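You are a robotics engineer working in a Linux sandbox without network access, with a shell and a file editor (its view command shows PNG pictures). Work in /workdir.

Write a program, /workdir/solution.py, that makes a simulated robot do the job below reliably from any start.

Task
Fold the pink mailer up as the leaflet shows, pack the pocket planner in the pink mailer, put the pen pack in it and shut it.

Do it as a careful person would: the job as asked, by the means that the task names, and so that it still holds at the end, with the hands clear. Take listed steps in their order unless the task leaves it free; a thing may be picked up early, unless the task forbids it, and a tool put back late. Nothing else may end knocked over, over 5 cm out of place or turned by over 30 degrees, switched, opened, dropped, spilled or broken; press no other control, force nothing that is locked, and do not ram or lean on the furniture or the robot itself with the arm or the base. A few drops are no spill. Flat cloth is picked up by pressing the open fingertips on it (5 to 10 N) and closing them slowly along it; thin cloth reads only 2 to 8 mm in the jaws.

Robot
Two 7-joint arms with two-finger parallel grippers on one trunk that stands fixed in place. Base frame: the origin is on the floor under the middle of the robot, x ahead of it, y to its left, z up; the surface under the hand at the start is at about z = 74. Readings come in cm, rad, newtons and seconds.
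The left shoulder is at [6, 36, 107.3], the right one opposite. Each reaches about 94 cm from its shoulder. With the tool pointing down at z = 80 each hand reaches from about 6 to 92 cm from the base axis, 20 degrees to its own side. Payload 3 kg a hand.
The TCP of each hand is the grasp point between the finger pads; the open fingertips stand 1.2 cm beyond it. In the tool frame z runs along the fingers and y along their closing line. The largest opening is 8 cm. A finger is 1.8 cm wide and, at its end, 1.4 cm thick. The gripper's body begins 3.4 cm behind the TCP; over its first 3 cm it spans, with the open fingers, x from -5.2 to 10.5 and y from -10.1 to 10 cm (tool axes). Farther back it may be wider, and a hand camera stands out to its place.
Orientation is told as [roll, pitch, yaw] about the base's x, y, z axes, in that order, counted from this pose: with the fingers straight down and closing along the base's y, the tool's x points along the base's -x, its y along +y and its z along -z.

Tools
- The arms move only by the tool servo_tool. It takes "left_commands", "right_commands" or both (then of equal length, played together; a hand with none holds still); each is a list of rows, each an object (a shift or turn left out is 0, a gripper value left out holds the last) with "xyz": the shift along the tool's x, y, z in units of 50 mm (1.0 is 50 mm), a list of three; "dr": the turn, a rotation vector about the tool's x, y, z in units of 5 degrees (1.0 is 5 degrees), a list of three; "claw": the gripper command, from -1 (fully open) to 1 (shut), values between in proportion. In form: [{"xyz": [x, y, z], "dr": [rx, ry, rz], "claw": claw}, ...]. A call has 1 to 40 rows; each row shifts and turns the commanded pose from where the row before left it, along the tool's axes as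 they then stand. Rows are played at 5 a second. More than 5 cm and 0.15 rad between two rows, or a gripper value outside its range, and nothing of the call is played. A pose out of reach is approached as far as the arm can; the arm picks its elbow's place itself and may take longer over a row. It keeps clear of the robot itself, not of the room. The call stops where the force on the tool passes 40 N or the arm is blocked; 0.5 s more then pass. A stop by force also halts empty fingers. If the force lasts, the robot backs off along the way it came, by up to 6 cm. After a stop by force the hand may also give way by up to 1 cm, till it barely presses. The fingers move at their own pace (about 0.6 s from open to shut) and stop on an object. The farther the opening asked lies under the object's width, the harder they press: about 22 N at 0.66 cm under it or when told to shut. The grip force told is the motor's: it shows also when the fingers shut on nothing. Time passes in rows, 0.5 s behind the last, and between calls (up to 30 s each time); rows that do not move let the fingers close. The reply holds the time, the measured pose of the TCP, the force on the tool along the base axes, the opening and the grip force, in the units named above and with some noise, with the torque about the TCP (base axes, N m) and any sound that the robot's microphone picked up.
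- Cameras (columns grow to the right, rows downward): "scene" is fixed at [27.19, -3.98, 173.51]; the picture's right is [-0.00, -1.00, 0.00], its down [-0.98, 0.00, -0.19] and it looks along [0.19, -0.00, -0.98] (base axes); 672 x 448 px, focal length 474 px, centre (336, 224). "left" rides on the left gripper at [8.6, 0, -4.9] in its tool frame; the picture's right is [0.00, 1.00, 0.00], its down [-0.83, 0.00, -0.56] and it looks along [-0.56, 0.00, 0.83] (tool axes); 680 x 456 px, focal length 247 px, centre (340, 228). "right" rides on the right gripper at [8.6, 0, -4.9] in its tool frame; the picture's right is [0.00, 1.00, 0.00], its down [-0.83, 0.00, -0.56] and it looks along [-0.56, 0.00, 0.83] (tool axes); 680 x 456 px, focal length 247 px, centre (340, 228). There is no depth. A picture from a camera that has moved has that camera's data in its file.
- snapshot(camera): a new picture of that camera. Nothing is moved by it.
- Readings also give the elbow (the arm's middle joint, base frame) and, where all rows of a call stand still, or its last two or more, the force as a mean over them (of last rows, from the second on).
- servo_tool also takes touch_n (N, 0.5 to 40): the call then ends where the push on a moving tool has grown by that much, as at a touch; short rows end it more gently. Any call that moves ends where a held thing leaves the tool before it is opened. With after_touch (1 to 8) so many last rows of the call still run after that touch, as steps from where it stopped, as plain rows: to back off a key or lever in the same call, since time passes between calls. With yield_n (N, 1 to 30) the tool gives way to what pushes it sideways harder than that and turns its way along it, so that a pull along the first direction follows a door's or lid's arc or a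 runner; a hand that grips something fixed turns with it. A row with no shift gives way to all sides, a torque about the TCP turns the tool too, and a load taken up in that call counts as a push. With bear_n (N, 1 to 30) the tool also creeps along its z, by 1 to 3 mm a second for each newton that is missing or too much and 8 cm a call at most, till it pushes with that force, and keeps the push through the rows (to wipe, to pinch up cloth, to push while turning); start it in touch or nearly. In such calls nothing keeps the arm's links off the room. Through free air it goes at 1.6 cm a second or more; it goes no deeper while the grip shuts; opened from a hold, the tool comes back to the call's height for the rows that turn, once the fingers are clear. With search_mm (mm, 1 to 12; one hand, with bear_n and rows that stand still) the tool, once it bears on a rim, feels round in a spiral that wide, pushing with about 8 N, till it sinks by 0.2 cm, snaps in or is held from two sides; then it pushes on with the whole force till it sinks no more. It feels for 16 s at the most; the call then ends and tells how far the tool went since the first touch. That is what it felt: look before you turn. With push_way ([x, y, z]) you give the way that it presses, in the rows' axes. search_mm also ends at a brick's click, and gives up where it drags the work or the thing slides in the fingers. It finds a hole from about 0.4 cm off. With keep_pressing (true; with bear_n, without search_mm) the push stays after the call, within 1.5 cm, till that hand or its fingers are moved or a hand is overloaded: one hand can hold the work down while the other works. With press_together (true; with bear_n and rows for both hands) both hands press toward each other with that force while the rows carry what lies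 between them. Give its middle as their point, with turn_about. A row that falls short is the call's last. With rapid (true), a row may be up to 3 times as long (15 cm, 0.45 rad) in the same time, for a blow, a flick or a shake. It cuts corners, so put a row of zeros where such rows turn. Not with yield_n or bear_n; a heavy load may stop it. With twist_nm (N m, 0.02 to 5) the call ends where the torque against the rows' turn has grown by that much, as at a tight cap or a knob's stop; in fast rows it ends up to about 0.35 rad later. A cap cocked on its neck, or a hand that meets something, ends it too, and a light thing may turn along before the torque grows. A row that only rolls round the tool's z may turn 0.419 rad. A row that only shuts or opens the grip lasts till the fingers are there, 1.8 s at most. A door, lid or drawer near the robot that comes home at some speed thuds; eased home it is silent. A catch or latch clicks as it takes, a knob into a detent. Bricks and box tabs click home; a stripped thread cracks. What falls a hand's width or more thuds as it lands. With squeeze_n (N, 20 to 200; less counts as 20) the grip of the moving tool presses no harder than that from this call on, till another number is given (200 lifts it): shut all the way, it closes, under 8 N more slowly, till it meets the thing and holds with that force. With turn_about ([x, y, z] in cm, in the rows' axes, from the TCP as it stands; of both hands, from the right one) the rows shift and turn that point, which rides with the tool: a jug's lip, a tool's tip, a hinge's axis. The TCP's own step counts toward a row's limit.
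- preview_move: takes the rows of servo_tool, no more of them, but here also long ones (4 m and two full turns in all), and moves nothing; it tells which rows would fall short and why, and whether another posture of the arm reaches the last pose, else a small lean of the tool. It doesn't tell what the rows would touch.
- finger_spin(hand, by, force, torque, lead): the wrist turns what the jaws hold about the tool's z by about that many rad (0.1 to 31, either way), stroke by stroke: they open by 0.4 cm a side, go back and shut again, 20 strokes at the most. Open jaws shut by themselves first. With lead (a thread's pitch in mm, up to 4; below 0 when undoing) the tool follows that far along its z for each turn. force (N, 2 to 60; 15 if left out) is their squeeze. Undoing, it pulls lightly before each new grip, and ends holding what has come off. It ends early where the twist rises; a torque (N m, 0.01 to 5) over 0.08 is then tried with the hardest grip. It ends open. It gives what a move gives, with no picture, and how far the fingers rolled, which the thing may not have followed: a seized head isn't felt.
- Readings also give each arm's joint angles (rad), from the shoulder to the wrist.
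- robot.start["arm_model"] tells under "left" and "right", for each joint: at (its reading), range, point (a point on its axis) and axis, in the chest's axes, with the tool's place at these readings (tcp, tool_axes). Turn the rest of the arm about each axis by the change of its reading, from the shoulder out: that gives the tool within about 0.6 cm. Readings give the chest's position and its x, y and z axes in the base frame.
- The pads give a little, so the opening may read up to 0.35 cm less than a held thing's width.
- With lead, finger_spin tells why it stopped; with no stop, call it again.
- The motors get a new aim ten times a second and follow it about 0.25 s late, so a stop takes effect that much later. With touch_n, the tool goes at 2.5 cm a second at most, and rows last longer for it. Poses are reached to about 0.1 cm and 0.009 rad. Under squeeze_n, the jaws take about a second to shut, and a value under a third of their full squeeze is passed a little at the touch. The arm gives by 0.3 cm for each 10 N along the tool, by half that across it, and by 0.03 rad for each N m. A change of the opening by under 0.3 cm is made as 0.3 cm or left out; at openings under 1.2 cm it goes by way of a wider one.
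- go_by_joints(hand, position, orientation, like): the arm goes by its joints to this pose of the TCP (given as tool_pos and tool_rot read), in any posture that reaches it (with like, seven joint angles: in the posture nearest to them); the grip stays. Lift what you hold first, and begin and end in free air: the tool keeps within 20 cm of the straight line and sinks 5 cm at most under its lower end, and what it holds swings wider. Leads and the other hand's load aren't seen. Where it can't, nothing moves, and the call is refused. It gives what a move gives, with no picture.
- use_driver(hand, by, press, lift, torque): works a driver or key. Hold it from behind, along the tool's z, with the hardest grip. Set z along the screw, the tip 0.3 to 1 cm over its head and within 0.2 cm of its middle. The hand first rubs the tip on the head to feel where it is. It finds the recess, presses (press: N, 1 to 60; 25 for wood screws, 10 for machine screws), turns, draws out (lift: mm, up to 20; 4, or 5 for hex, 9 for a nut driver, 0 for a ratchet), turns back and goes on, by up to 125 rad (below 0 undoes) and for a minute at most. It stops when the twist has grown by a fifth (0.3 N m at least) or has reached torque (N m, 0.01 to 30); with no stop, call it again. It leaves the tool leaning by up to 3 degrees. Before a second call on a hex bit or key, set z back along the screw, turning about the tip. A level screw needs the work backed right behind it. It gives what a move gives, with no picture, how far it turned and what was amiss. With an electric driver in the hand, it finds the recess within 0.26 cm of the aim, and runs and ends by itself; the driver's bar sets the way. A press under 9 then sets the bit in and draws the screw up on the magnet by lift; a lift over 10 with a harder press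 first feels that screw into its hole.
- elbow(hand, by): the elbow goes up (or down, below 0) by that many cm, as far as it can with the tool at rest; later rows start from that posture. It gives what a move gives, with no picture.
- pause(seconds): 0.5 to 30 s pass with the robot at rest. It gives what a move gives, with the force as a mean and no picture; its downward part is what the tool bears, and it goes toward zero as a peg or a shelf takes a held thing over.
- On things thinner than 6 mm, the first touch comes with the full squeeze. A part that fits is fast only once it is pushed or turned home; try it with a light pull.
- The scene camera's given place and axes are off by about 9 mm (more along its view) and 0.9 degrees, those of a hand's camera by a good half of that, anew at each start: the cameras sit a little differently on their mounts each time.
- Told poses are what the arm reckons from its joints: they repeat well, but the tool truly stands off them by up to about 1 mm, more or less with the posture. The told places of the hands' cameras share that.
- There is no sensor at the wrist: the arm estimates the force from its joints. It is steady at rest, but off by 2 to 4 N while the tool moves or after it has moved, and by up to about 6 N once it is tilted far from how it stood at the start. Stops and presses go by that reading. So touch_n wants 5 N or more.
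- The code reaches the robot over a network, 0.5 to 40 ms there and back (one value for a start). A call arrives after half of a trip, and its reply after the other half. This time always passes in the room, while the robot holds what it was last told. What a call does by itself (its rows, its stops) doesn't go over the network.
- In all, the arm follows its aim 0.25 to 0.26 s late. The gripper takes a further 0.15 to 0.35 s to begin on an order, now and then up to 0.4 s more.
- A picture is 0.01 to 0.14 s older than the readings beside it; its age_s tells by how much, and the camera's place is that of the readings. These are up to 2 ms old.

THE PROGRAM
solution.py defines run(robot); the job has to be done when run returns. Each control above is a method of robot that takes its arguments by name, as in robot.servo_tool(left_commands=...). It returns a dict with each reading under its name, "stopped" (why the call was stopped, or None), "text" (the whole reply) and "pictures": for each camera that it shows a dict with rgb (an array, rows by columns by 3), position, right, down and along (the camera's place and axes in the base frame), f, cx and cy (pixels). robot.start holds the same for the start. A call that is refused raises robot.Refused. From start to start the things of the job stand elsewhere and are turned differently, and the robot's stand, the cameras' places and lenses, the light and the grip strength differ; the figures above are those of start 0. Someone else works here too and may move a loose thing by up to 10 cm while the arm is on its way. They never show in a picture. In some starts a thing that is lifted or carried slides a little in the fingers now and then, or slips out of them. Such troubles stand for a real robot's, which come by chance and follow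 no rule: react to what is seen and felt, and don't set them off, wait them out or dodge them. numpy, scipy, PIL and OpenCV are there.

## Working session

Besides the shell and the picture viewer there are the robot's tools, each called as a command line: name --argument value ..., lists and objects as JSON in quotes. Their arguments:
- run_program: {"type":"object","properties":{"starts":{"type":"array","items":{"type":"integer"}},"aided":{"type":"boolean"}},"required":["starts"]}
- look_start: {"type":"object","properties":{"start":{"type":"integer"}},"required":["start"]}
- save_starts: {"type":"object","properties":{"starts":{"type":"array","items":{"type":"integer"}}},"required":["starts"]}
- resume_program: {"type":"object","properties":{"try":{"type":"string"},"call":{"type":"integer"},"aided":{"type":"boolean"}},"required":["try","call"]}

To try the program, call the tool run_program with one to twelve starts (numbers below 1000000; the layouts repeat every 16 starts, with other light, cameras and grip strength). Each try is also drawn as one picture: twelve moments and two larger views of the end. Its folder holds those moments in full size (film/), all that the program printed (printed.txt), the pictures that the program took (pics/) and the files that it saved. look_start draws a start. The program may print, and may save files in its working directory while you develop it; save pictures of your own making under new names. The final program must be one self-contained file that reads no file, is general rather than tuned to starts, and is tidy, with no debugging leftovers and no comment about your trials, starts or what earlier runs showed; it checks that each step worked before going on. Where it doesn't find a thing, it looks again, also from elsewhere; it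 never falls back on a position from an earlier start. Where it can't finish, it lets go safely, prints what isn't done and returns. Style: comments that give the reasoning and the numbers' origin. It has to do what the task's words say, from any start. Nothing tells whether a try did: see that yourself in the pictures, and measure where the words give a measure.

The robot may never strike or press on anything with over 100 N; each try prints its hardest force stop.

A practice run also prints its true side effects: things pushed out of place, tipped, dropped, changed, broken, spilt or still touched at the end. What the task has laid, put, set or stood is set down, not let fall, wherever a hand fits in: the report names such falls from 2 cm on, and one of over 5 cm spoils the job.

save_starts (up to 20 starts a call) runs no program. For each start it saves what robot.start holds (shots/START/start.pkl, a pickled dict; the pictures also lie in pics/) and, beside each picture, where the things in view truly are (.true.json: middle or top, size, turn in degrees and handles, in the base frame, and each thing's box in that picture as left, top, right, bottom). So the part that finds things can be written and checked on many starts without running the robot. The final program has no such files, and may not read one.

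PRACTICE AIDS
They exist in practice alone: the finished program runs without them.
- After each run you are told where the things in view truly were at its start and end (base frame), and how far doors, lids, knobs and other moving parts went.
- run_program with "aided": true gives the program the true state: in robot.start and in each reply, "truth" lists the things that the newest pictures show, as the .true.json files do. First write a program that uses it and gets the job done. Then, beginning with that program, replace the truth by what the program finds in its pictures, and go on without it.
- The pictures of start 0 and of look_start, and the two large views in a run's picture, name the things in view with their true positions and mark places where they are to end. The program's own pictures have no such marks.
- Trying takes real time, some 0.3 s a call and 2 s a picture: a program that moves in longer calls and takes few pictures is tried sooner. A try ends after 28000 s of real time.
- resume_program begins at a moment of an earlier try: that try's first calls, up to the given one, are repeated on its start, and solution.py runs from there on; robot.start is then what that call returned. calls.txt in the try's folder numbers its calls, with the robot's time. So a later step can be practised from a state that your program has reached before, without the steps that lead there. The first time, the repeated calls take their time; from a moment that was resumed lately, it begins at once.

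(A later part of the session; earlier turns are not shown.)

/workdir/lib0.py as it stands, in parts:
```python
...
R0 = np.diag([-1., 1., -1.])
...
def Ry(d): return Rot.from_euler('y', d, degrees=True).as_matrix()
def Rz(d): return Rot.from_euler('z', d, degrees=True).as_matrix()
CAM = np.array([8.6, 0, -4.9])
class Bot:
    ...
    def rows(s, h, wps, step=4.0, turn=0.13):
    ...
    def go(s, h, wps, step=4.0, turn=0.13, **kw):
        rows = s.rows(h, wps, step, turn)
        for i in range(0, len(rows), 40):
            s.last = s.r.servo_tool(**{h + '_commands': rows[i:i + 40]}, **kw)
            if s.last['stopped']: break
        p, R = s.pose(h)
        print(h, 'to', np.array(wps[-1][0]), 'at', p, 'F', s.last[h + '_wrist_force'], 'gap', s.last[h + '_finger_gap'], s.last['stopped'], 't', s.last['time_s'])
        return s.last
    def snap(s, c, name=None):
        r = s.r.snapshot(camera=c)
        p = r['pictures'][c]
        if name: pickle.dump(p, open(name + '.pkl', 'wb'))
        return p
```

run_program --starts '[0]' --aided true

```text
start 0: the program ran to its end; ended at 19 s after 26 calls; force stops 0; side effects: none; picture: runs/002_start0/film.png
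truly, at the start (base frame, cm): pink mailer middle [50.2, 11.2, 74.1], turned 143.0 degrees; pocket planner middle [39.5, -23.7, 75.2], turned -91.0 degrees; pink mailer inside top [49.9, 10.8, 74.3], turned 143.0 degrees; pen pack middle [49.3, -24.3, 75.2], turned -96.0 degrees; pink mailer front wall middle [55.2, 17.8, 74.1], turned to 0.0 degrees (shut 90.0, open 0.0); pink mailer left front ear middle [63.8, 11.1, 74.1], turned to -0.0 degrees (shut 90.0, open 0.0); pink mailer right front ear middle [46.5, 24.3, 74.1], turned to -0.0 degrees (shut 90.0, open 0.0); pink mailer left outer wall middle [59.5, 4.0, 74.1], turned to -0.0 degrees (shut 90.0, open 0.0); pink mailer right outer wall middle [40.8, 18.3, 74.1], turned to -0.0 degrees (shut 90.0, open 0.0); pink mailer left wall top middle [62.2, 2.0, 74.1], turned to 0.0 degrees (shut 90.0, open 0.0); mailer leaflet middle [83.9, 8.0, 87.3], turned -87.0 degrees; pink mailer right wall top middle [38.2, 20.3, 74.1], turned to 0.0 degrees (shut 90.0, open 0.0); pink mailer back wall middle [45.1, 4.5, 74.1], turned to -0.0 degrees (shut 90.0, open 0.0); order tray middle [44.3, -24.0, 74.5], turned -93.0 degrees; pink mailer left inner wall middle [64.7, 0.0, 74.1], turned to 0.0 degrees (shut 90.0, open 0.0); pink mailer left back ear middle [53.8, -2.0, 74.1], turned to 0.0 degrees (shut 90.0, open 0.0)
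truly, at the end (base frame, cm): pink mailer middle [50.2, 11.2, 74.1], turned 143.0 degrees; pocket planner middle [39.5, -23.7, 75.2], turned -91.0 degrees; pen pack middle [49.3, -24.3, 75.2], turned -96.0 degrees; pink mailer lid middle [40.1, -2.0, 74.1], turned to -0.0 degrees (shut 90.0, open 0.0); pink mailer back wall middle [45.1, 4.5, 74.1], turned to -0.0 degrees (shut 90.0, open 0.0); pink mailer left lid wing middle [47.9, -8.0, 74.1], turned to 0.0 degrees (shut 90.0, open 0.0); pink mailer left back ear middle [53.8, -2.0, 74.1], turned to 0.0 degrees (shut 90.0, open 0.0); pink mailer tuck flap middle [35.4, -8.2, 74.1], turned to -0.0 degrees (shut 90.0, open 0.0); pink mailer right lid wing middle [32.3, 4.0, 74.1], turned to 0.0 degrees (shut 90.0, open 0.0); pink mailer right back ear middle [36.6, 11.2, 74.1], turned to 0.0 degrees (shut 90.0, open 0.0); pink mailer left outer wall middle [59.5, 4.0, 74.1], turned to -0.0 degrees (shut 90.0, open 0.0); pink mailer left wall top middle [62.2, 2.0, 74.1], turned to 0.0 degrees (shut 90.0, open 0.0); pink mailer left inner wall middle [64.7, 0.0, 74.1], turned to 0.0 degrees (shut 90.0, open 0.0); pink mailer right outer wall middle [40.8, 18.3, 74.1], turned to -0.0 degrees (shut 90.0, open 0.0); order tray middle [44.3, -24.0, 74.5], turned -93.0 degrees; pink mailer front wall middle [55.2, 17.8, 74.1], turned to 0.0 degrees (shut 90.0, open 0.0)
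truly, parts that move: pink mailer front wall turns from 90 (shut) to 0 (open) degrees: 0 at the start, 0 to 0 on the way, 0 at the end; pink mailer left front ear turns from 90 (shut) to 0 (open) degrees: -0 at the start, -0 to -0 on the way, -0 at the end; pink mailer right front ear turns from 90 (shut) to 0 (open) degrees: -0 at the start, -0 to -0 on the way, -0 at the end; pink mailer left outer wall turns from 90 (shut) to 0 (open) degrees: -0 at the start, -0 to -0 on the way, -0 at the end; pink mailer right outer wall turns from 90 (shut) to 0 (open) degrees: -0 at the start, -0 to -0 on the way, -0 at the end; pink mailer left wall top turns from 90 (shut) to 0 (open) degrees: 0 at the start, 0 to 0 on the way, 0 at the end; pink mailer right wall top turns from 90 (shut) to 0 (open) degrees: 0 at the start, 0 to 0 on the way, 0 at the end; pink mailer back wall turns from 90 (shut) to 0 (open) degrees: -0 at the start, -0 to -0 on the way, -0 at the end
right to [ 45 -40 110] at [ 44.88 -40.01 109.96] F [0.9, -0.1, -2.4] gap 8.0 None t 1.6
time_s: 1.6
left_tool_pos: [57.36, 19.27, 104.81]
left_tool_rot: [0.0, 0.0, 0.0]
left_wrist_force: [1.1, 1.7, -0.4]
left_torque: [-0.11, 0.1, 0.07]
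left_finger_gap: 8.0
left_grip_force: 0.0
left_joint angles: [0.222, 0.002, 0.094, 2.129, 0.0, 1.012, 0.316]
left_elbow: [13.9, 33.41, 138.91]
right_tool_pos: [44.88, -40.01, 109.96]
right_tool_rot: [0.002, 0.0, 0.002]
right_wrist_force: [0.9, -0.1, -2.4]
right_torque: [0.24, 0.25, 0.1]
right_finger_gap: 8.0
right_grip_force: 0.0
right_joint angles: [-0.03, -0.508, -0.066, 2.501, -0.033, 1.147, -0.077]
right_elbow: [-2.21, -36.3, 138.89]
right joints allow a turn about the tool's z of: [3.142, -4.538]
chest position: [0.02, 0.0, 107.3]
chest axes: [[1.0, 0.0, -0.0002], [0.0, 1.0, -0.0001], [0.0002, 0.0001, 1.0]]
dict_keys(['stopped', 'text', 'time_s', 'left_tool_pos', 'left_tool_rot', 'left_wrist_force', 'left_torque', 'left_finger_gap', 'left_grip_force', 'left_joint angles', 'left_elbow', 'right_tool_pos', 'right_tool_rot', 'right_wrist_force', 'right_torque', 'right_finger_gap', 'right_grip_force', 'right_joint angles', 'right_elbow', "right joints allow a turn about the tool's z of", 'chest position', 'chest axes', 'truth', 'pictures']) dict_keys([])
left to [71.18  8.   98.87] at [71.15  7.96 98.92] F [1.1, 0.7, 0.0] gap 8.0 None t 3.2
left to [ 83.02  20.   101.37] at [ 83.05  19.96 101.41] F [1.0, 0.8, 2.5] gap 8.0 None t 4.7
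left to [ 83.02   8.   101.37] at [ 83.05   8.01 101.33] F [0.5, 0.4, 0.6] gap 8.0 None t 6.0
left to [ 83.02  -3.   101.37] at [ 83.07  -2.94 101.32] F [-0.5, 1.4, 0.4] gap 8.0 None t 7.3
left to [77.82 20.   92.37] at [77.75 20.   92.52] F [2.2, 1.1, 0.1] gap 8.0 None t 9.2
left to [77.82  8.   92.37] at [77.95  8.14 92.29] F [1.1, 1.6, 1.8] gap 8.0 None t 10.6
left to [77.82 -3.   92.37] at [77.69 -3.08 92.37] F [1.1, 1.6, -0.3] gap 8.0 None t 11.7
left to [ 54.39  10.   101.13] at [ 54.5   10.12 101.04] F [1.1, 2.5, -1.3] gap 8.0 None t 14.1
left to [52.39  8.   91.13] at [52.33  8.05 91.13] F [2.1, -0.8, -0.2] gap 8.0 None t 15.3
left to [59.39  8.   83.13] at [59.42  8.03 83.23] F [-0.7, 1.5, -1.3] gap 8.0 None t 16.4
left to [49.39 15.   83.13] at [49.36 15.01 83.06] F [2.1, 1.2, -0.1] gap 8.0 None t 17.8
left to [44.39 -2.   83.13] at [44.26 -1.97 83.11] F [2.6, 1.9, 0.6] gap 8.0 None t 19.3
```

```bash
cd /workdir; ls -R runs/002_start0; cat runs/002_start0/calls.txt | head; cd runs/002_start0; python3 -c "
import pickle,cv2,numpy as np
L=lambda n: pickle.load(open(n+'.pkl','rb'))['rgb'][::-1,::-1,::-1]
cv2.imwrite('/workdir/v/a.png',np.vstack([np.hstack([L('leaf%d'%i),L('leaf%d'%(i+3))]) for i in (1,2,3)]))
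cv2.imwrite('/workdir/v/b.png',cv2.resize(L('leaf0'),None,fx=2,fy=2,interpolation=cv2.INTER_CUBIC))
"
```

```text
runs/002_start0:
calls.txt
film
film.png
leaf0.pkl
leaf1.pkl
leaf2.pkl
leaf3.pkl
leaf4.pkl
leaf5.pkl
leaf6.pkl
pics
printed.txt
solution.py
top0.pkl
top1.pkl
top2.pkl
top3.pkl
top4.pkl

runs/002_start0/film:
00_0s.png
01_0s.png
02_6s.png
03_6s.png
04_12s.png
05_12s.png
06_18s.png
07_18s.png
08_19s.png
09_19s.png
10_19s.png
11_19s.png

runs/002_start0/pics:
000_left.json
000_left.png
000_right.json
000_right.png
000_scene.json
000_scene.png
003_left.json
003_left.png
005_left.json
005_left.png
008_left.json
008_left.png
010_left.json
010_left.png
012_left.json
012_left.png
014_left.json
014_left.png
017_left.json
017_left.png
019_left.json
019_left.png
021_left.json
021_left.png
023_left.json
023_left.png
026_left.json
026_left.png
028_left.json
028_left.png
029_scene.json
029_scene.png
1 1.6 s servo_tool
2 3.2 s servo_tool
3 3.2 s snapshot
4 4.7 s servo_tool
5 4.7 s snapshot
6 6.0 s servo_tool
7 6.0 s snapshot
8 7.3 s servo_tool
9 7.3 s snapshot
10 9.2 s servo_tool
```

View /workdir/v/a.png

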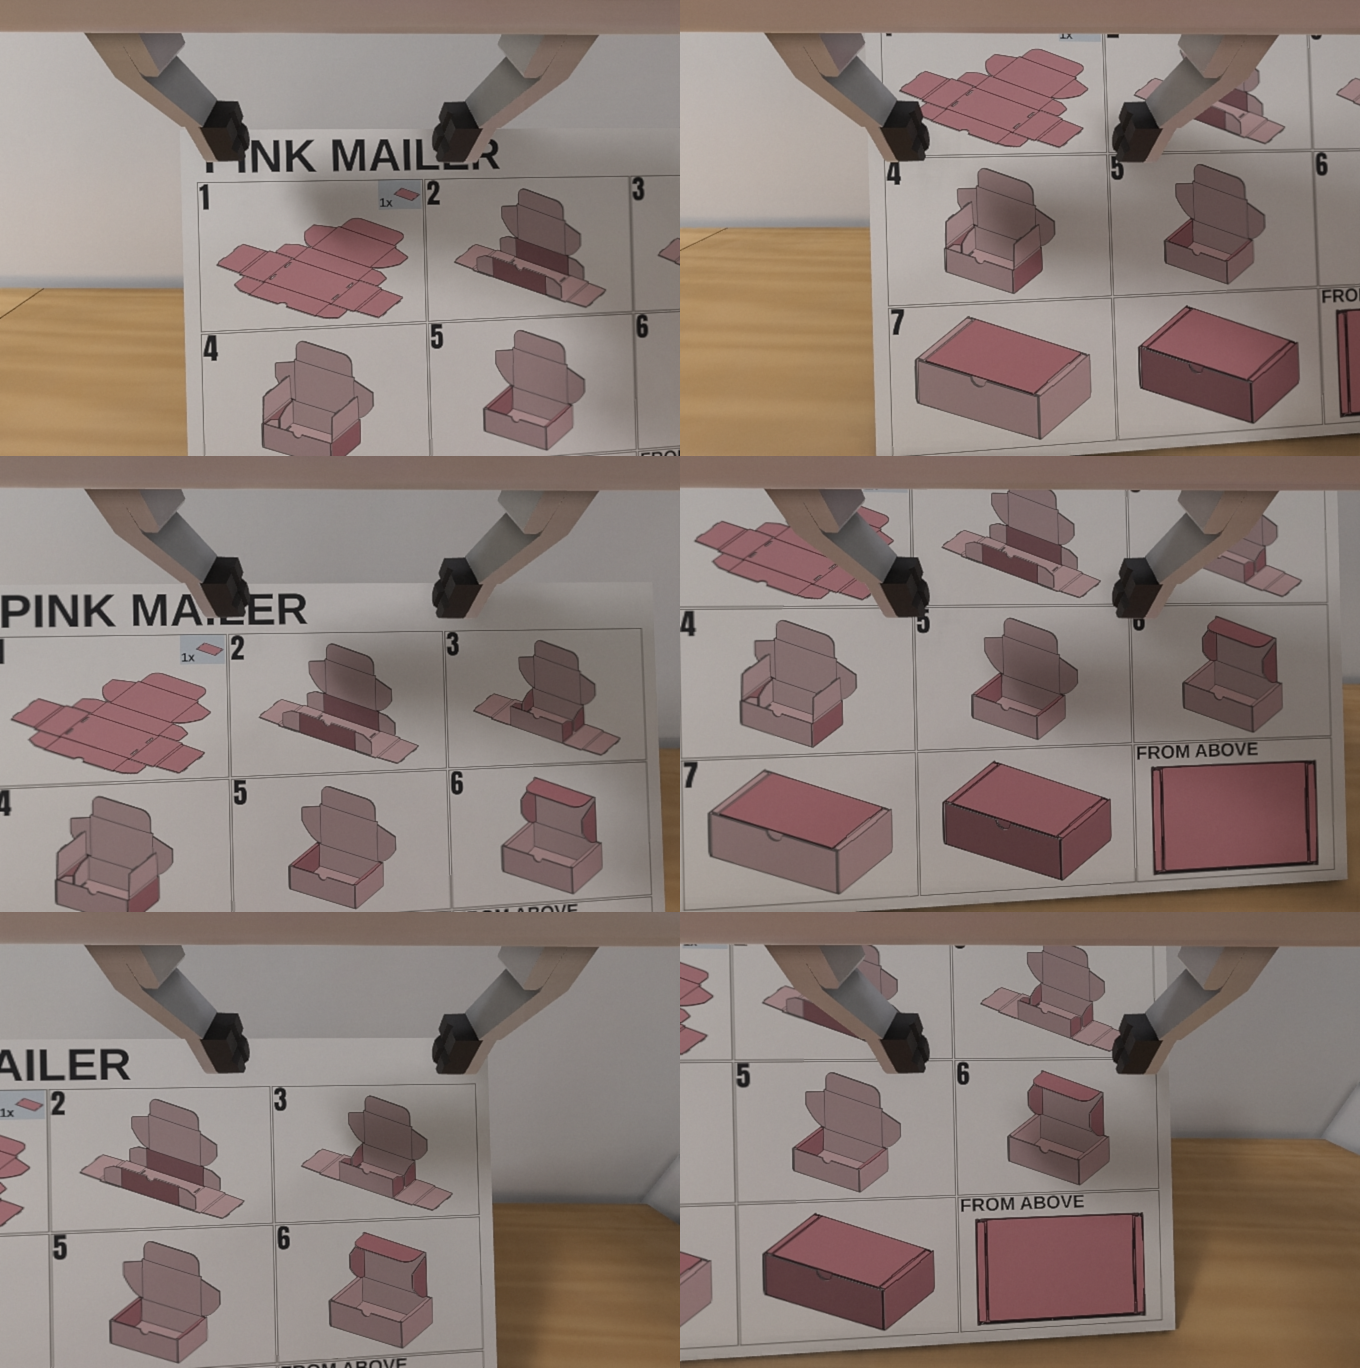

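```bash
cd /workdir; cat > v/rect.py <<'E'
import pickle,cv2,numpy as np,sys
def rect(p,c,yaw,z,x0,x1,y0,y1,s):
    a=np.radians(yaw)
    X,Y=np.meshgrid(np.arange(x0,x1,1/s),np.arange(y1,y0,-1/s))
    P=np.stack([c[0]+X*np.cos(a)-Y*np.sin(a),c[1]+X*np.sin(a)+Y*np.cos(a),np.full_like(X,z)],-1)-p['position']
    d=P@p['along']
    u=p['cx']+p['f']*(P@p['right'])/d-.5; v=p['cy']+p['f']*(P@p['down'])/d-.5
    return cv2.remap(p['rgb'],u.astype('f'),v.astype('f'),cv2.INTER_CUBIC)
def grid(im,x0,x1,y0,y1,s):
    im=im.copy()
    for x in range(int(x0),int(x1)+1):
        for y in range(int(y0),int(y1)+1):
            cv2.circle(im,(int((x-x0)*s),int((y1-y)*s)),2 if x%5==0 and y%5==0 else 0,(0,0,255),-1)
    return im
if __name__=='__main__':
    p=pickle.load(open('runs/002_start0/top1.pkl','rb'))
    b=(-25,25,-15,30,28)
    cv2.imwrite('v/a.png',grid(rect(p,(50.2,11.2),143,74.2,*b),*b)[...,::-1])
E
python3 v/rect.py
```

```text
(no output)
```

View /workdir/v/a.png

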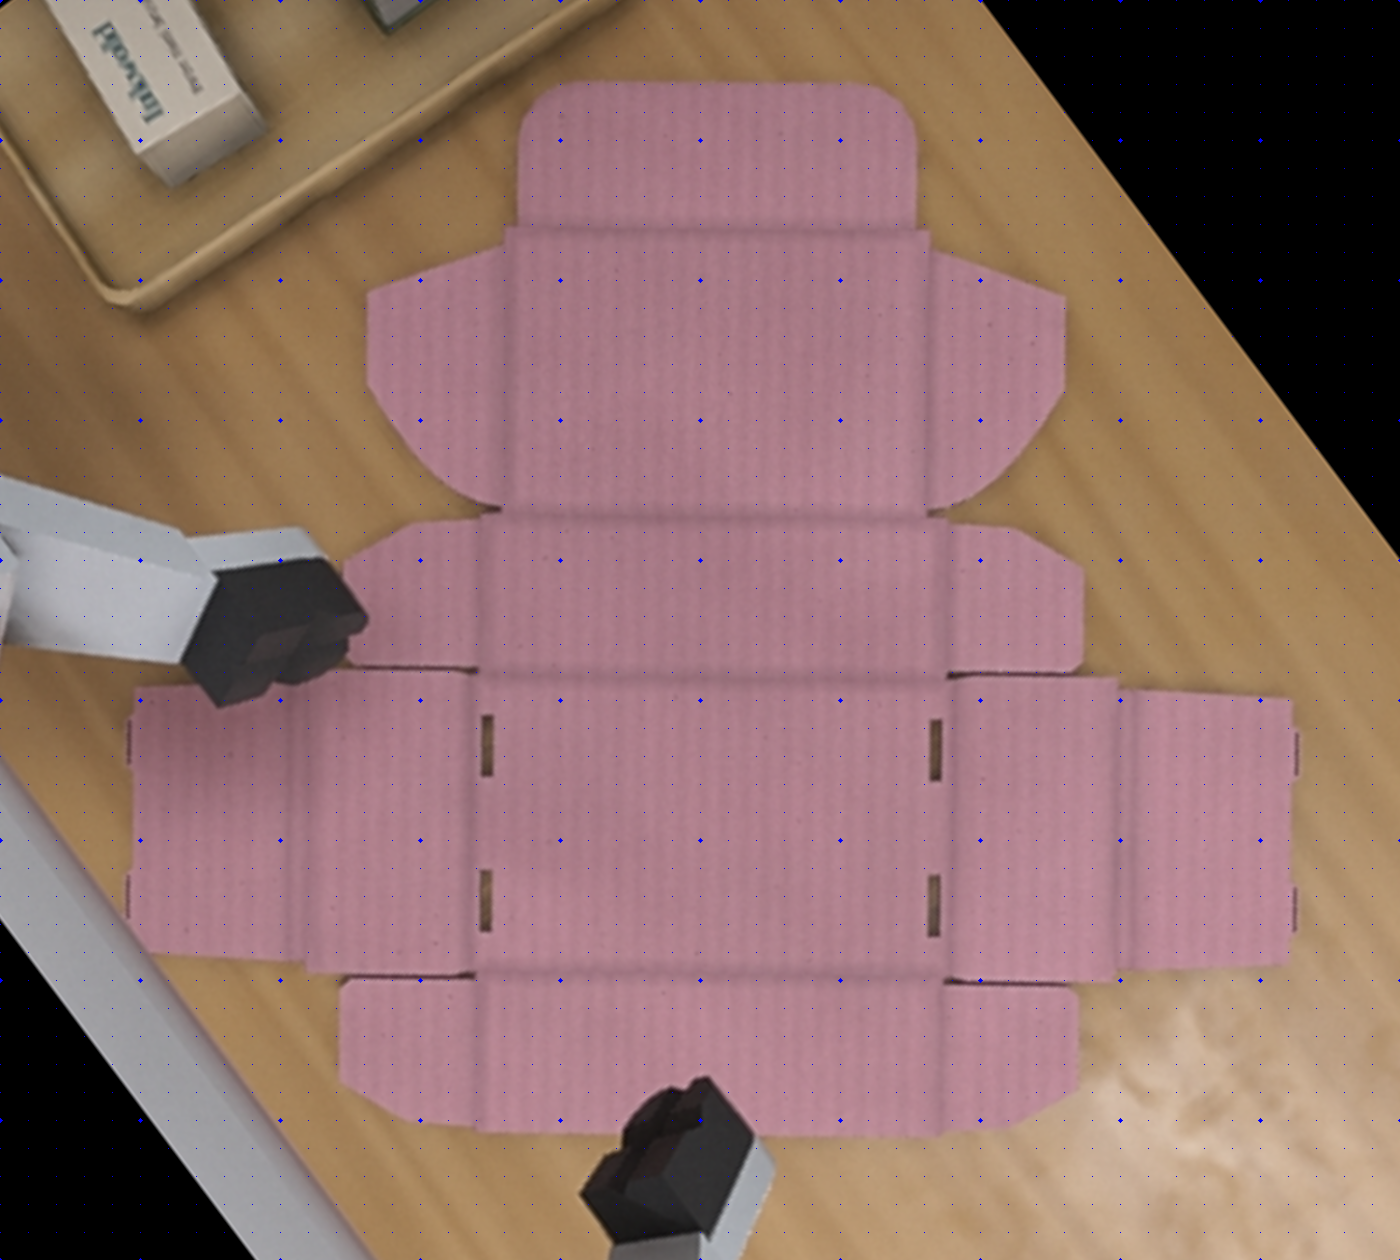

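View /workdir/runs/002_start0/film.png

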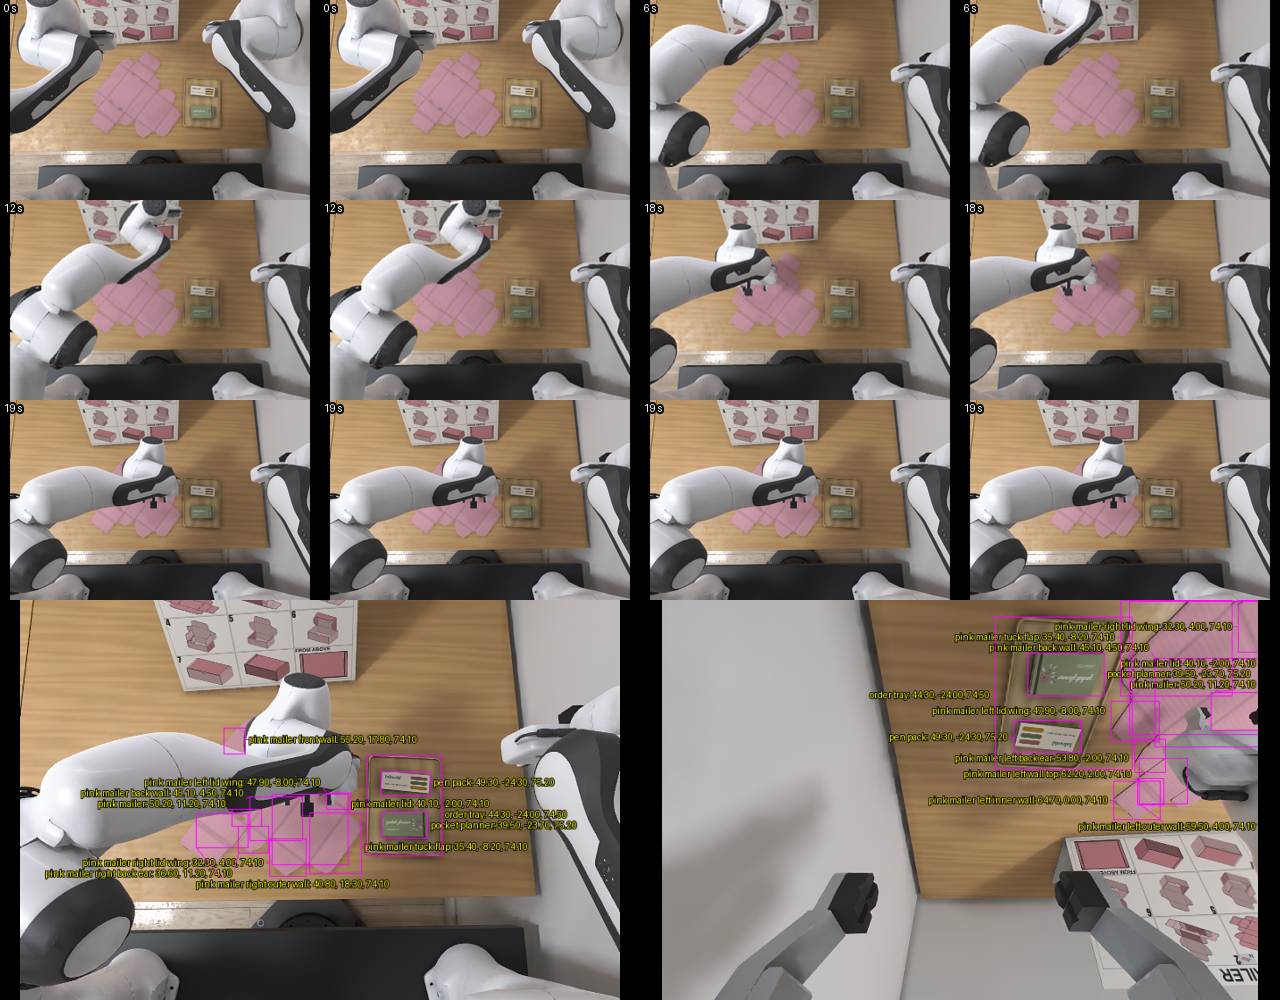

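```bash
cd /workdir; cat > e2.py <<'E'
def run(robot):
    b = Bot(robot)
    # look at the left hand with the right camera
    b.go('left', [([52, 10, 100], R0, 0.5)])
    for i, (yaw, dist, dz) in enumerate([(90, 26, 0), (45, 24, 0), (110, 26, 0)]):
        Q = Rz(yaw) @ Ry(-45) @ R0
        al = Q @ np.array([-.56, 0, .83])
        b.go('right', [(np.array([52, 10, 102 + dz]) - dist * al - Q @ CAM, Q, -1)])
        b.snap('right', 'hand%d' % i)
    Q = Rz(90) @ Ry(-45) @ R0
    al = Q @ np.array([-.56, 0, .83])
    b.go('right', [(np.array([52, 10, 102]) - 26 * al - Q @ CAM, Q, -1)])
    b.go('left', [([52, 10, 100], Rz(-90) @ R0, 0.)])
    b.go('right', [(np.array([52, 10, 102]) - 19 * al - Q @ CAM, Q, -1)])
    b.snap('right', 'hand3')
    b.go('right', [([50, -20, 100], Rz(90) @ R0, 1)])
    # chaining
    for i in range(6):
        r = robot.servo_tool(left_commands=[{'xyz': [0, 0, 0.02]}]); print(r['left_tool_pos'], r['left_wrist_force'], r['time_s'])
    for i in range(3):
        r = robot.servo_tool(left_commands=[{'xyz': [0, 0, 0.0]}]); print(r['left_tool_pos'], r['left_wrist_force'], r['time_s'])
    b.last = r
    # how close may the hands come
    for d in (16, 14, 12, 11, 10, 9, 8):
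        r = robot.preview_move(right_commands=b.rows('right', [([52, 10 - d, 99.4], Rz(90) @ R0, 1)]))
        print(d, r['text'] if isinstance(r, dict) else r)
    b.go('right', [([50, -20, 100], Rz(90) @ R0, 1)])
    b.go('left', [([55, 45, 90], Rz(-90) @ R0, 1), ([55, 45, 76], Rz(-90) @ R0, 1)])
    for i in range(12):
        r = robot.servo_tool(left_commands=[{'xyz': [0, 0, 0.02]}, {}, {}]); print(r['left_tool_pos'], r['left_wrist_force'], r['time_s'])
    print(r['text'])
    for i in range(6):
        r = robot.servo_tool(left_commands=[{'xyz': [0, 0, -0.02]}, {}, {}]); print(r['left_tool_pos'], r['left_wrist_force'], r['time_s'])
    b.snap('left', 'tip')
E
cat lib0.py e2.py > solution.py
```

```text
(no output)
```

run_program --starts '[8]'

```text
start 8: the program ran to its end; ended at 47 s after 49 calls; force stops 0; side effects: none; picture: runs/003_start8/film.png
truly, at the start (base frame, cm): pink mailer middle [53.4, 9.1, 74.1], turned -74.0 degrees; pocket planner middle [50.3, -33.4, 75.2], turned -86.0 degrees; pink mailer inside top [53.8, 9.2, 74.3], turned -74.0 degrees; pen pack middle [60.1, -33.1, 75.2], turned -91.0 degrees; order tray middle [55.1, -33.3, 74.5], turned -88.0 degrees; pink mailer left lid wing middle [66.6, 23.1, 74.1], turned to 0.0 degrees (shut 90.0, open 0.0); pink mailer lid middle [69.3, 13.6, 74.1], turned to -0.0 degrees (shut 90.0, open 0.0); pink mailer back wall middle [61.5, 11.4, 74.1], turned to -0.0 degrees (shut 90.0, open 0.0); pink mailer left back ear middle [58.3, 21.8, 74.1], turned to 0.0 degrees (shut 90.0, open 0.0); pink mailer tuck flap middle [76.8, 15.8, 74.1], turned to -0.0 degrees (shut 90.0, open 0.0); pink mailer left outer wall middle [50.1, 20.4, 74.1], turned to -0.0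 degrees (shut 90.0, open 0.0); pink mailer right lid wing middle [72.1, 4.2, 74.1], turned to 0.0 degrees (shut 90.0, open 0.0); pink mailer left wall top middle [49.2, 23.6, 74.1], turned to 0.0 degrees (shut 90.0, open 0.0); pink mailer right back ear middle [64.3, 0.9, 74.1], turned to 0.0 degrees (shut 90.0, open 0.0); pink mailer left inner wall middle [48.3, 26.7, 74.1], turned to 0.0 degrees (shut 90.0, open 0.0); pink mailer right outer wall middle [56.7, -2.3, 74.1], turned to -0.0 degrees (shut 90.0, open 0.0)
truly, at the end (base frame, cm): pink mailer middle [53.4, 9.1, 74.1], turned -74.0 degrees; pocket planner middle [50.3, -33.4, 75.2], turned -86.0 degrees; pink mailer inside top [53.8, 9.2, 74.3], turned -74.0 degrees; pen pack middle [60.1, -33.1, 75.2], turned -91.0 degrees; pink mailer left back ear middle [58.3, 21.8, 74.1], turned to 0.0 degrees (shut 90.0, open 0.0); pink mailer left lid wing middle [66.6, 23.1, 74.1], turned to 0.0 degrees (shut 90.0, open 0.0); order tray middle [55.1, -33.3, 74.5], turned -88.0 degrees; pink mailer right inner wall middle [58.5, -8.5, 74.1], turned to 0.0 degrees (shut 90.0, open 0.0); pink mailer left front ear middle [42.5, 17.2, 74.1], turned to -0.0 degrees (shut 90.0, open 0.0); pink mailer right front ear middle [48.5, -3.6, 74.1], turned to -0.0 degrees (shut 90.0, open 0.0); pink mailer right wall top middle [57.6, -5.4, 74.1], turned to 0.0 degrees (shut 90.0, open 0.0); pink mailer right outer wall middle [56.7, -2.3, 74.1], turned to -0.0 degrees (shut 90.0, open 0.0); pink mailer back wall middle [61.5, 11.4, 74.1], turned to -0.0 degrees (shut 90.0, open 0.0); pink mailer lid middle [69.3, 13.6, 74.1], turned to -0.0 degrees (shut 90.0, open 0.0); pink mailer right back ear middle [64.3, 0.9,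 74.1], turned to 0.0 degrees (shut 90.0, open 0.0); pink mailer tuck flap middle [76.8, 15.8, 74.1], turned to -0.0 degrees (shut 90.0, open 0.0)
truly, parts that move: pink mailer left lid wing turns from 90 (shut) to 0 (open) degrees: 0 at the start, 0 to 0 on the way, 0 at the end; pink mailer lid turns from 90 (shut) to 0 (open) degrees: -0 at the start, -0 to -0 on the way, -0 at the end; pink mailer back wall turns from 90 (shut) to 0 (open) degrees: -0 at the start, -0 to -0 on the way, -0 at the end; pink mailer left back ear turns from 90 (shut) to 0 (open) degrees: 0 at the start, 0 to 0 on the way, 0 at the end; pink mailer tuck flap turns from 90 (shut) to 0 (open) degrees: -0 at the start, -0 to -0 on the way, -0 at the end; pink mailer left outer wall turns from 90 (shut) to 0 (open) degrees: -0 at the start, -0 to -0 on the way, -0 at the end; pink mailer right lid wing turns from 90 (shut) to 0 (open) degrees: 0 at the start, 0 to 0 on the way, 0 at the end; pink mailer left wall top turns from 90 (shut) to 0 (open) degrees: 0 at the start, 0 to 0 on the way, 0 at the end
, 9.95, 99.7] [0.3, 0.2, -0.8] 18.4
[52.03, 9.96, 99.6] [0.3, -0.2, -1.0] 19.1
[52.02, 9.96, 99.49] [0.8, -0.2, -1.0] 19.8
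[52.0, 9.95, 99.39] [0.9, -0.3, -0.7] 20.6
[52.0, 9.95, 99.39] [0.9, -0.3, -0.7] 21.3
[52.0, 9.95, 99.39] [0.9, -0.3, -0.7] 22.0
[52.0, 9.95, 99.39] [0.9, -0.3, -0.7] 22.7
16 every row is in reach
14 every row is in reach
12 every row is in reach
11 every row is in reach
10 every row is in reach
9 every row is in reach
8 right hand would fall short: row 6 (row 6: the arm would meet the other arm; short by 1.2 cm and 0.0 rad; no clear posture reaches the last pose from here; it does with the tool turned by [0.192, 0.192, 0.0] rad about the base axes)
right to [ 50 -20 100] at [ 49.98 -19.93 100.03] F [-1.2, 1.6, 0.1] gap 0.0 None t 23.6
left to [55 45 76] at [55.06 45.06 75.98] F [0.8, -0.6, -0.3] gap 0.0 None t 26.9
[55.07, 45.1, 75.88] [1.0, 0.0, -0.2] 28.0
[55.06, 45.06, 75.79] [0.0, 1.0, -0.2] 29.1
[55.07, 45.08, 75.71] [0.6, 1.0, -0.2] 30.2
[55.07, 45.09, 75.6] [0.2, 1.4, 0.0] 31.4
[55.07, 45.07, 75.51] [-0.4, 1.0, -0.2] 32.5
[55.08, 45.1, 75.4] [-0.9, 0.9, -0.7] 33.6
[55.07, 45.08, 75.3] [-0.1, 0.5, -0.9] 34.7
[55.07, 45.09, 75.23] [-0.1, 0.4, 0.3] 35.9
[55.07, 45.09, 75.23] [-0.6, 0.4, 2.0] 37.0
[55.07, 45.09, 75.23] [-1.4, 0.4, 4.4] 38.1
[55.07, 45.09, 75.23] [-2.4, 0.2, 6.8] 39.2
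[55.07, 45.09, 75.23] [-3.3, 0.1, 9.2] 40.3
time_s: 40.3
left_tool_pos: [55.07, 45.09, 75.23]
left_tool_rot: [0.002, 0.002, -1.573]
left_wrist_force: [-3.3, 0.1, 9.2]
left_mean force: [-3.22, 0.07, 9.26]
left_torque: [-0.05, 0.16, -0.06]
left_finger_gap: 0.0
left_grip_force: 21.0
left_joint angles: [-0.112, 0.52, -0.054, 2.351, 0.099, 0.272, -1.829]
left_elbow: [28.61, 39.01, 130.61]
right_tool_pos: [49.97, -19.99, 100.03]
right_tool_rot: [0.0, 0.004, 1.572]
right_wrist_force: [-1.3, 0.4, 0.7]
right_mean force: [-1.26, 0.53, 0.86]
right_torque: [-0.03, -0.04, 0.08]
right_finger_gap: 0.0
right_grip_force: 22.9
right_joint angles: [0.307, -0.143, 0.044, 2.431, 0.005, 0.855, -1.227]
right_elbow: [9.42, -34.59, 139.83]
left joints allow a turn about the tool's z of: [2.618, -4.538]
chest position: [-0.02, -0.01, 107.29]
chest axes: [[1.0, 0.0, 0.0003], [0.0, 1.0, 0.0002], [-0.0003, -0.0002, 1.0]]
[55.07, 45.09, 75.23] [-2.3, 0.2, 6.8] 41.5
[55.07, 45.09, 75.23] [-1.4, 0.2, 4.5] 42.6
[55.07, 45.09, 75.23] [-0.6, 0.5, 2.0] 43.7
[55.06, 45.09, 75.23] [0.0, 0.7, -0.6] 44.8
[55.06, 45.06, 75.31] [-0.2, 1.4, -0.5] 45.9
[55.07, 45.1, 75.44] [0.5, 1.3, -0.9] 47.0
```

```bash
cd /workdir/runs/003_start8; head -14 printed.txt; python3 -c "
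import pickle,cv2,numpy as np
L=lambda n: pickle.load(open(n+'.pkl','rb'))['rgb'][::-1,::-1,::-1]
C=lambda n: cv2.resize(L(n)[60:400,170:510],None,fx=2,fy=2,interpolation=cv2.INTER_CUBIC)
cv2.imwrite('/workdir/v/a.png',np.vstack([np.hstack([C('hand%d'%i),C('hand%d'%(i+1))]) for i in (0,2)]))
"
```

```text
left to [ 52  10 100] at [ 51.96   9.95 100.04] F [1.0, 1.1, -1.4] gap 2.04 None t 1.4
right to [ 52.    -6.01 109.58] at [ 51.93  -6.05 109.62] F [-0.4, 0.0, 1.6] gap 7.99 None t 4.7
right to [ 42.07   0.07 109.2 ] at [ 42.03   0.09 109.12] F [-0.5, -1.7, 1.7] gap 7.99 None t 6.8
right to [ 57.48  -5.04 109.58] at [ 57.47  -5.04 109.59] F [-2.5, -0.2, 1.2] gap 7.99 None t 9.2
right to [ 52.    -6.01 109.58] at [ 52.05  -5.94 109.52] F [-0.4, -1.4, 2.4] gap 7.99 None t 10.3
left to [ 52  10 100] at [ 52.02   9.97 100.03] F [0.5, 0.1, 0.1] gap 4.03 None t 13.4
right to [ 52.     0.87 108.24] at [ 52.01   0.82 108.29] F [-1.6, -0.4, 1.5] gap 7.99 None t 14.4
right to [ 50 -20 100] at [ 49.98 -19.99  99.83] F [-1.7, 0.8, 1.0] gap 0.0 None t 16.2
[52.03, 9.95, 99.91] [0.8, 0.3, -1.3] 16.9
[52.03, 9.97, 99.8] [0.6, 0.5, -1.3] 17.7
[52.04, 9.95, 99.7] [0.3, 0.2, -0.8] 18.4
[52.03, 9.96, 99.6] [0.3, -0.2, -1.0] 19.1
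[52.02, 9.96, 99.49] [0.8, -0.2, -1.0] 19.8
[52.0, 9.95, 99.39] [0.9, -0.3, -0.7] 20.6
```

View /workdir/v/a.png

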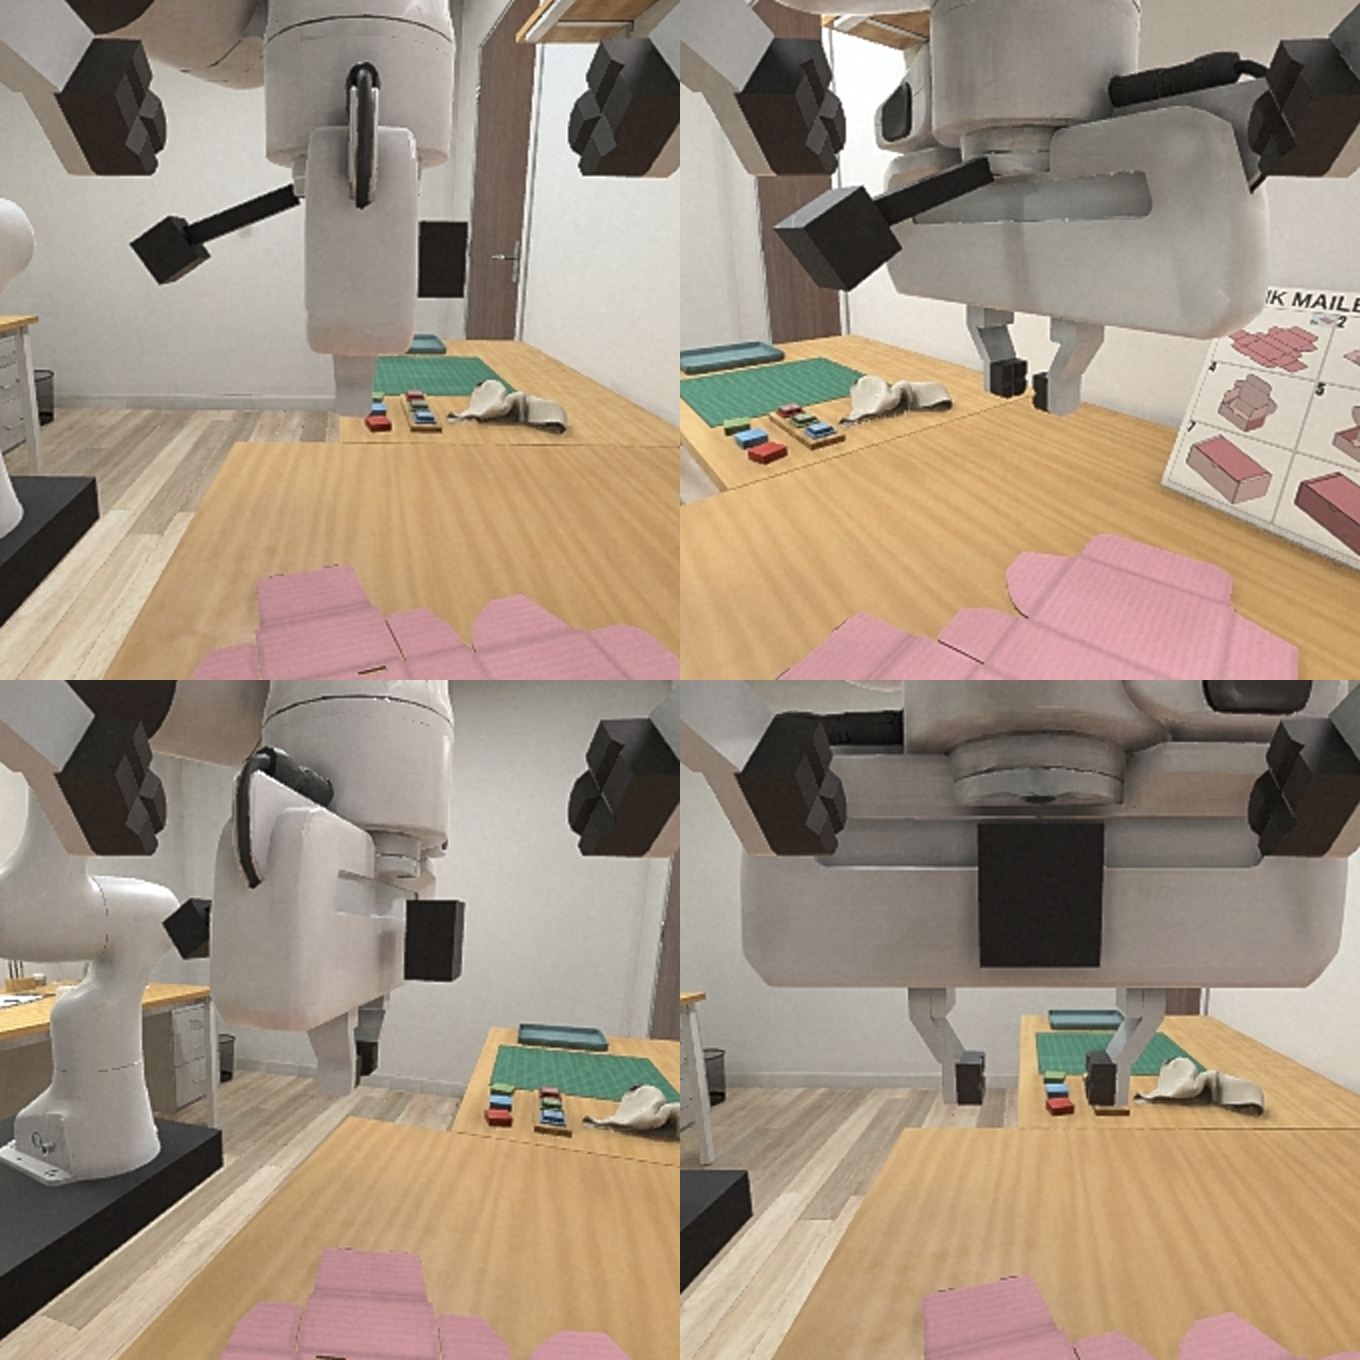

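```bash
cd /workdir; cat > lib1.py <<'E'
import numpy as np, cv2, pickle
from scipy.spatial.transform import Rotation as Rot
np.set_printoptions(precision=2, suppress=True, linewidth=200)
R0 = np.diag([-1., 1., -1.])
def rpy2R(r): return Rot.from_euler('xyz', r).as_matrix() @ R0
def R2rpy(R): return Rot.from_matrix(R @ R0).as_euler('xyz')
def Rx(d): return Rot.from_euler('x', d, degrees=True).as_matrix()
def Ry(d): return Rot.from_euler('y', d, degrees=True).as_matrix()
def Rz(d): return Rot.from_euler('z', d, degrees=True).as_matrix()
def V(*a): return np.array(a, float)
def sd(a): return np.sin(np.radians(a))
def cd(a): return np.cos(np.radians(a))
CAM = V(8.6, 0, -4.9)
TIP = 1.23
H = ('left', 'right')
SH = {'front wall': 'F', 'back wall': 'B', 'lid': 'L', 'tuck flap': 'T', 'left front ear': 'lf', 'right front ear': 'rf', 'left back ear': 'lb', 'right back ear': 'rb',
      'left outer wall': 'lO', 'left wall top': 'lT', 'left inner wall': 'lI', 'right outer wall': 'rO', 'right wall top': 'rT', 'right inner wall': 'rI', 'left lid wing': 'lW', 'right lid wing': 'rW'}
def ori(az, lean=0, lean_az=0):
    """camera (tool x) toward azimuth az; the hand leans by lean toward azimuth lean_az"""
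    return Rz(lean_az) @ Ry(lean) @ Rz(-lean_az) @ Rz(az - 180) @ R0
class Bot:
    def __init__(s, robot):
        s.r = robot; s.last = robot.start; s.cmd = {}; s.n = 0
        s.c = V(0, 0, 74); s.Rm = np.eye(3); s.T = {}
        for h in H: s.sync(h)
        s.read()
    def read(s):
        t = s.last.get('truth')
        if isinstance(t, dict): t = t.get('things')
        s.T = {x['name']: x for x in (t or [])}
    def frame(s):
        m = s.T['pink mailer']; s.c = V(m['centre'][0], m['centre'][1], 74); s.Rm = Rz(m['yaw']); s.yaw = m['yaw']
    def sync(s, h): s.cmd[h] = s.pose(h)
    def pose(s, h): return np.array(s.last[h + '_tool_pos'], float), rpy2R(s.last[h + '_tool_rot'])
    def tip(s, h):
        p, R = s.pose(h); return s.Rm.T @ (p + TIP * R[:, 2] - s.c)
    def force(s, h): return s.Rm.T @ np.array(s.last[h + '_wrist_force'])
    def W(s, tip, R, gap=None):
        Q = s.Rm @ R
        return (s.c + s.Rm @ np.array(tip, float) - TIP * Q[:, 2], Q, gap)
    def go(s, left=None, right=None, step=4.0, turn=0.13, base=False, say=None, hold=0, **kw):
        """waypoints (tip, R[, gap]) in the mailer frame"""
        W = {h: [((V(*w[0]), w[1], w[2] if len(w) > 2 else None) if base else s.W(*w)) for w in ws] for h, ws in (('left', left), ('right', right)) if ws}
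        K = max(len(w) for w in W.values())
        for h in W: W[h] += [W[h][-1]] * (K - len(W[h]))
        rows = {h: [] for h in W}; ends = {h: [] for h in W}; cur = {h: s.cmd[h] for h in W}
        for k in range(K):
            rv = {h: Rot.from_matrix(cur[h][1].T @ W[h][k][1]).as_rotvec() for h in W}
            n = max(1, int(np.ceil(max(max(np.linalg.norm(W[h][k][0] - cur[h][0]) / step, np.linalg.norm(rv[h]) / turn) for h in W) - 1e-6)))
            for h in W:
                p, R = cur[h]; d = (W[h][k][0] - p) / n
                for i in range(n):
                    row = {'xyz': list(R.T @ d / 5), 'dr': list(np.degrees(rv[h] / n) / 5)}
                    if W[h][k][2] is not None: row['claw'] = 1 - W[h][k][2] / 4
                    rows[h].append(row); R = R @ Rot.from_rotvec(rv[h] / n).as_matrix(); p = p + d
                    ends[h].append((p, R))
                cur[h] = (p, R)
        for h in W:
            rows[h] += [{}] * hold; ends[h] += [ends[h][-1]] * hold
        N = len(rows[h])
        for i in range(0, N, 40):
            s.last = s.r.servo_tool(**{h + '_commands': rows[h][i:i + 40] for h in W}, **kw); s.n += 1
            for h in W: s.cmd[h] = ends[h][min(N, i + 40) - 1]
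            if s.last['stopped']:
                print('STOP', s.last['stopped'])
                for h in W: s.sync(h)
                break
        extra = [l for l in s.last['text'].split('\n') if not l.startswith(('time_s', 'left_', 'right_', 'chest', 'left joints', 'right joints'))]
        if extra: print('NOTE', extra)
        s.read()
        if say is not None: s.say(say)
        return s.last
    def ang(s): return {SH[n[12:]]: t['now'] for n, t in s.T.items() if n[12:] in SH}
    def say(s, txt=''):
        m = s.T.get('pink mailer')
        a = s.ang()
        print('%s #%d' % (txt, s.n), *['%s%s F%s g%.1f' % (h[0].upper(), s.tip(h), np.round(s.force(h), 1), s.last[h + '_finger_gap']) for h in H],
              '' if not m else 'M%s %.0f t%s' % (np.round(s.Rm.T @ (np.array(m['centre']) - s.c), 1), m['yaw'], m['tilt']), ' '.join('%s=%.0f' % (k, a[k]) for k in SH.values() if k in a and abs(a[k]) > 0.5))
    def snap(s, c, name=None):
        s.last = s.r.snapshot(camera=c); s.n += 1; s.read()
        p = s.last['pictures'][c]
        if name: pickle.dump(dict(p, truth=s.T), open(name + '.pkl', 'wb'))
        return p
E
cat > e3.py <<'E'
def run(robot):
    b = Bot(robot); b.frame()
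    print(type(robot.start['truth']))
    L = ori(90); R = ori(-90)
    b.go(left=[((0, 8, 10), L, 6)], right=[((10, -14, 15), R, 0)], say='over')
    b.go(left=[((0, 8, 1), L, 6)], right=[((3, -12.5, 2), R, 0)])
    b.go(left=[((0, 8, -.3), L)], right=[((3, -12.5, .05), R)], step=.5, say='down')
    b.snap('scene'); b.snap('right'); b.say('pic')
    for y in (-12.3, -12.2, -12.1, -12.0, -11.9, -11.8, -11.7):
        b.go(right=[((3, y, .05), R)], hold=2, say='in')
        if b.force('right')[1] < -4: break
    r = -5.4 - (y + .9)
    print('r', r)
    for a in (5, 10, 15, 20, 30, 40):
        b.go(right=[((3, -5.4 - .9 - r * cd(a), .05 + r * sd(a)), R)], step=.3, hold=2, say='lift %d' % a)
    b.snap('right'); b.say('pic')
E
cat lib1.py e3.py > solution.py
```

```text
(no output)
```

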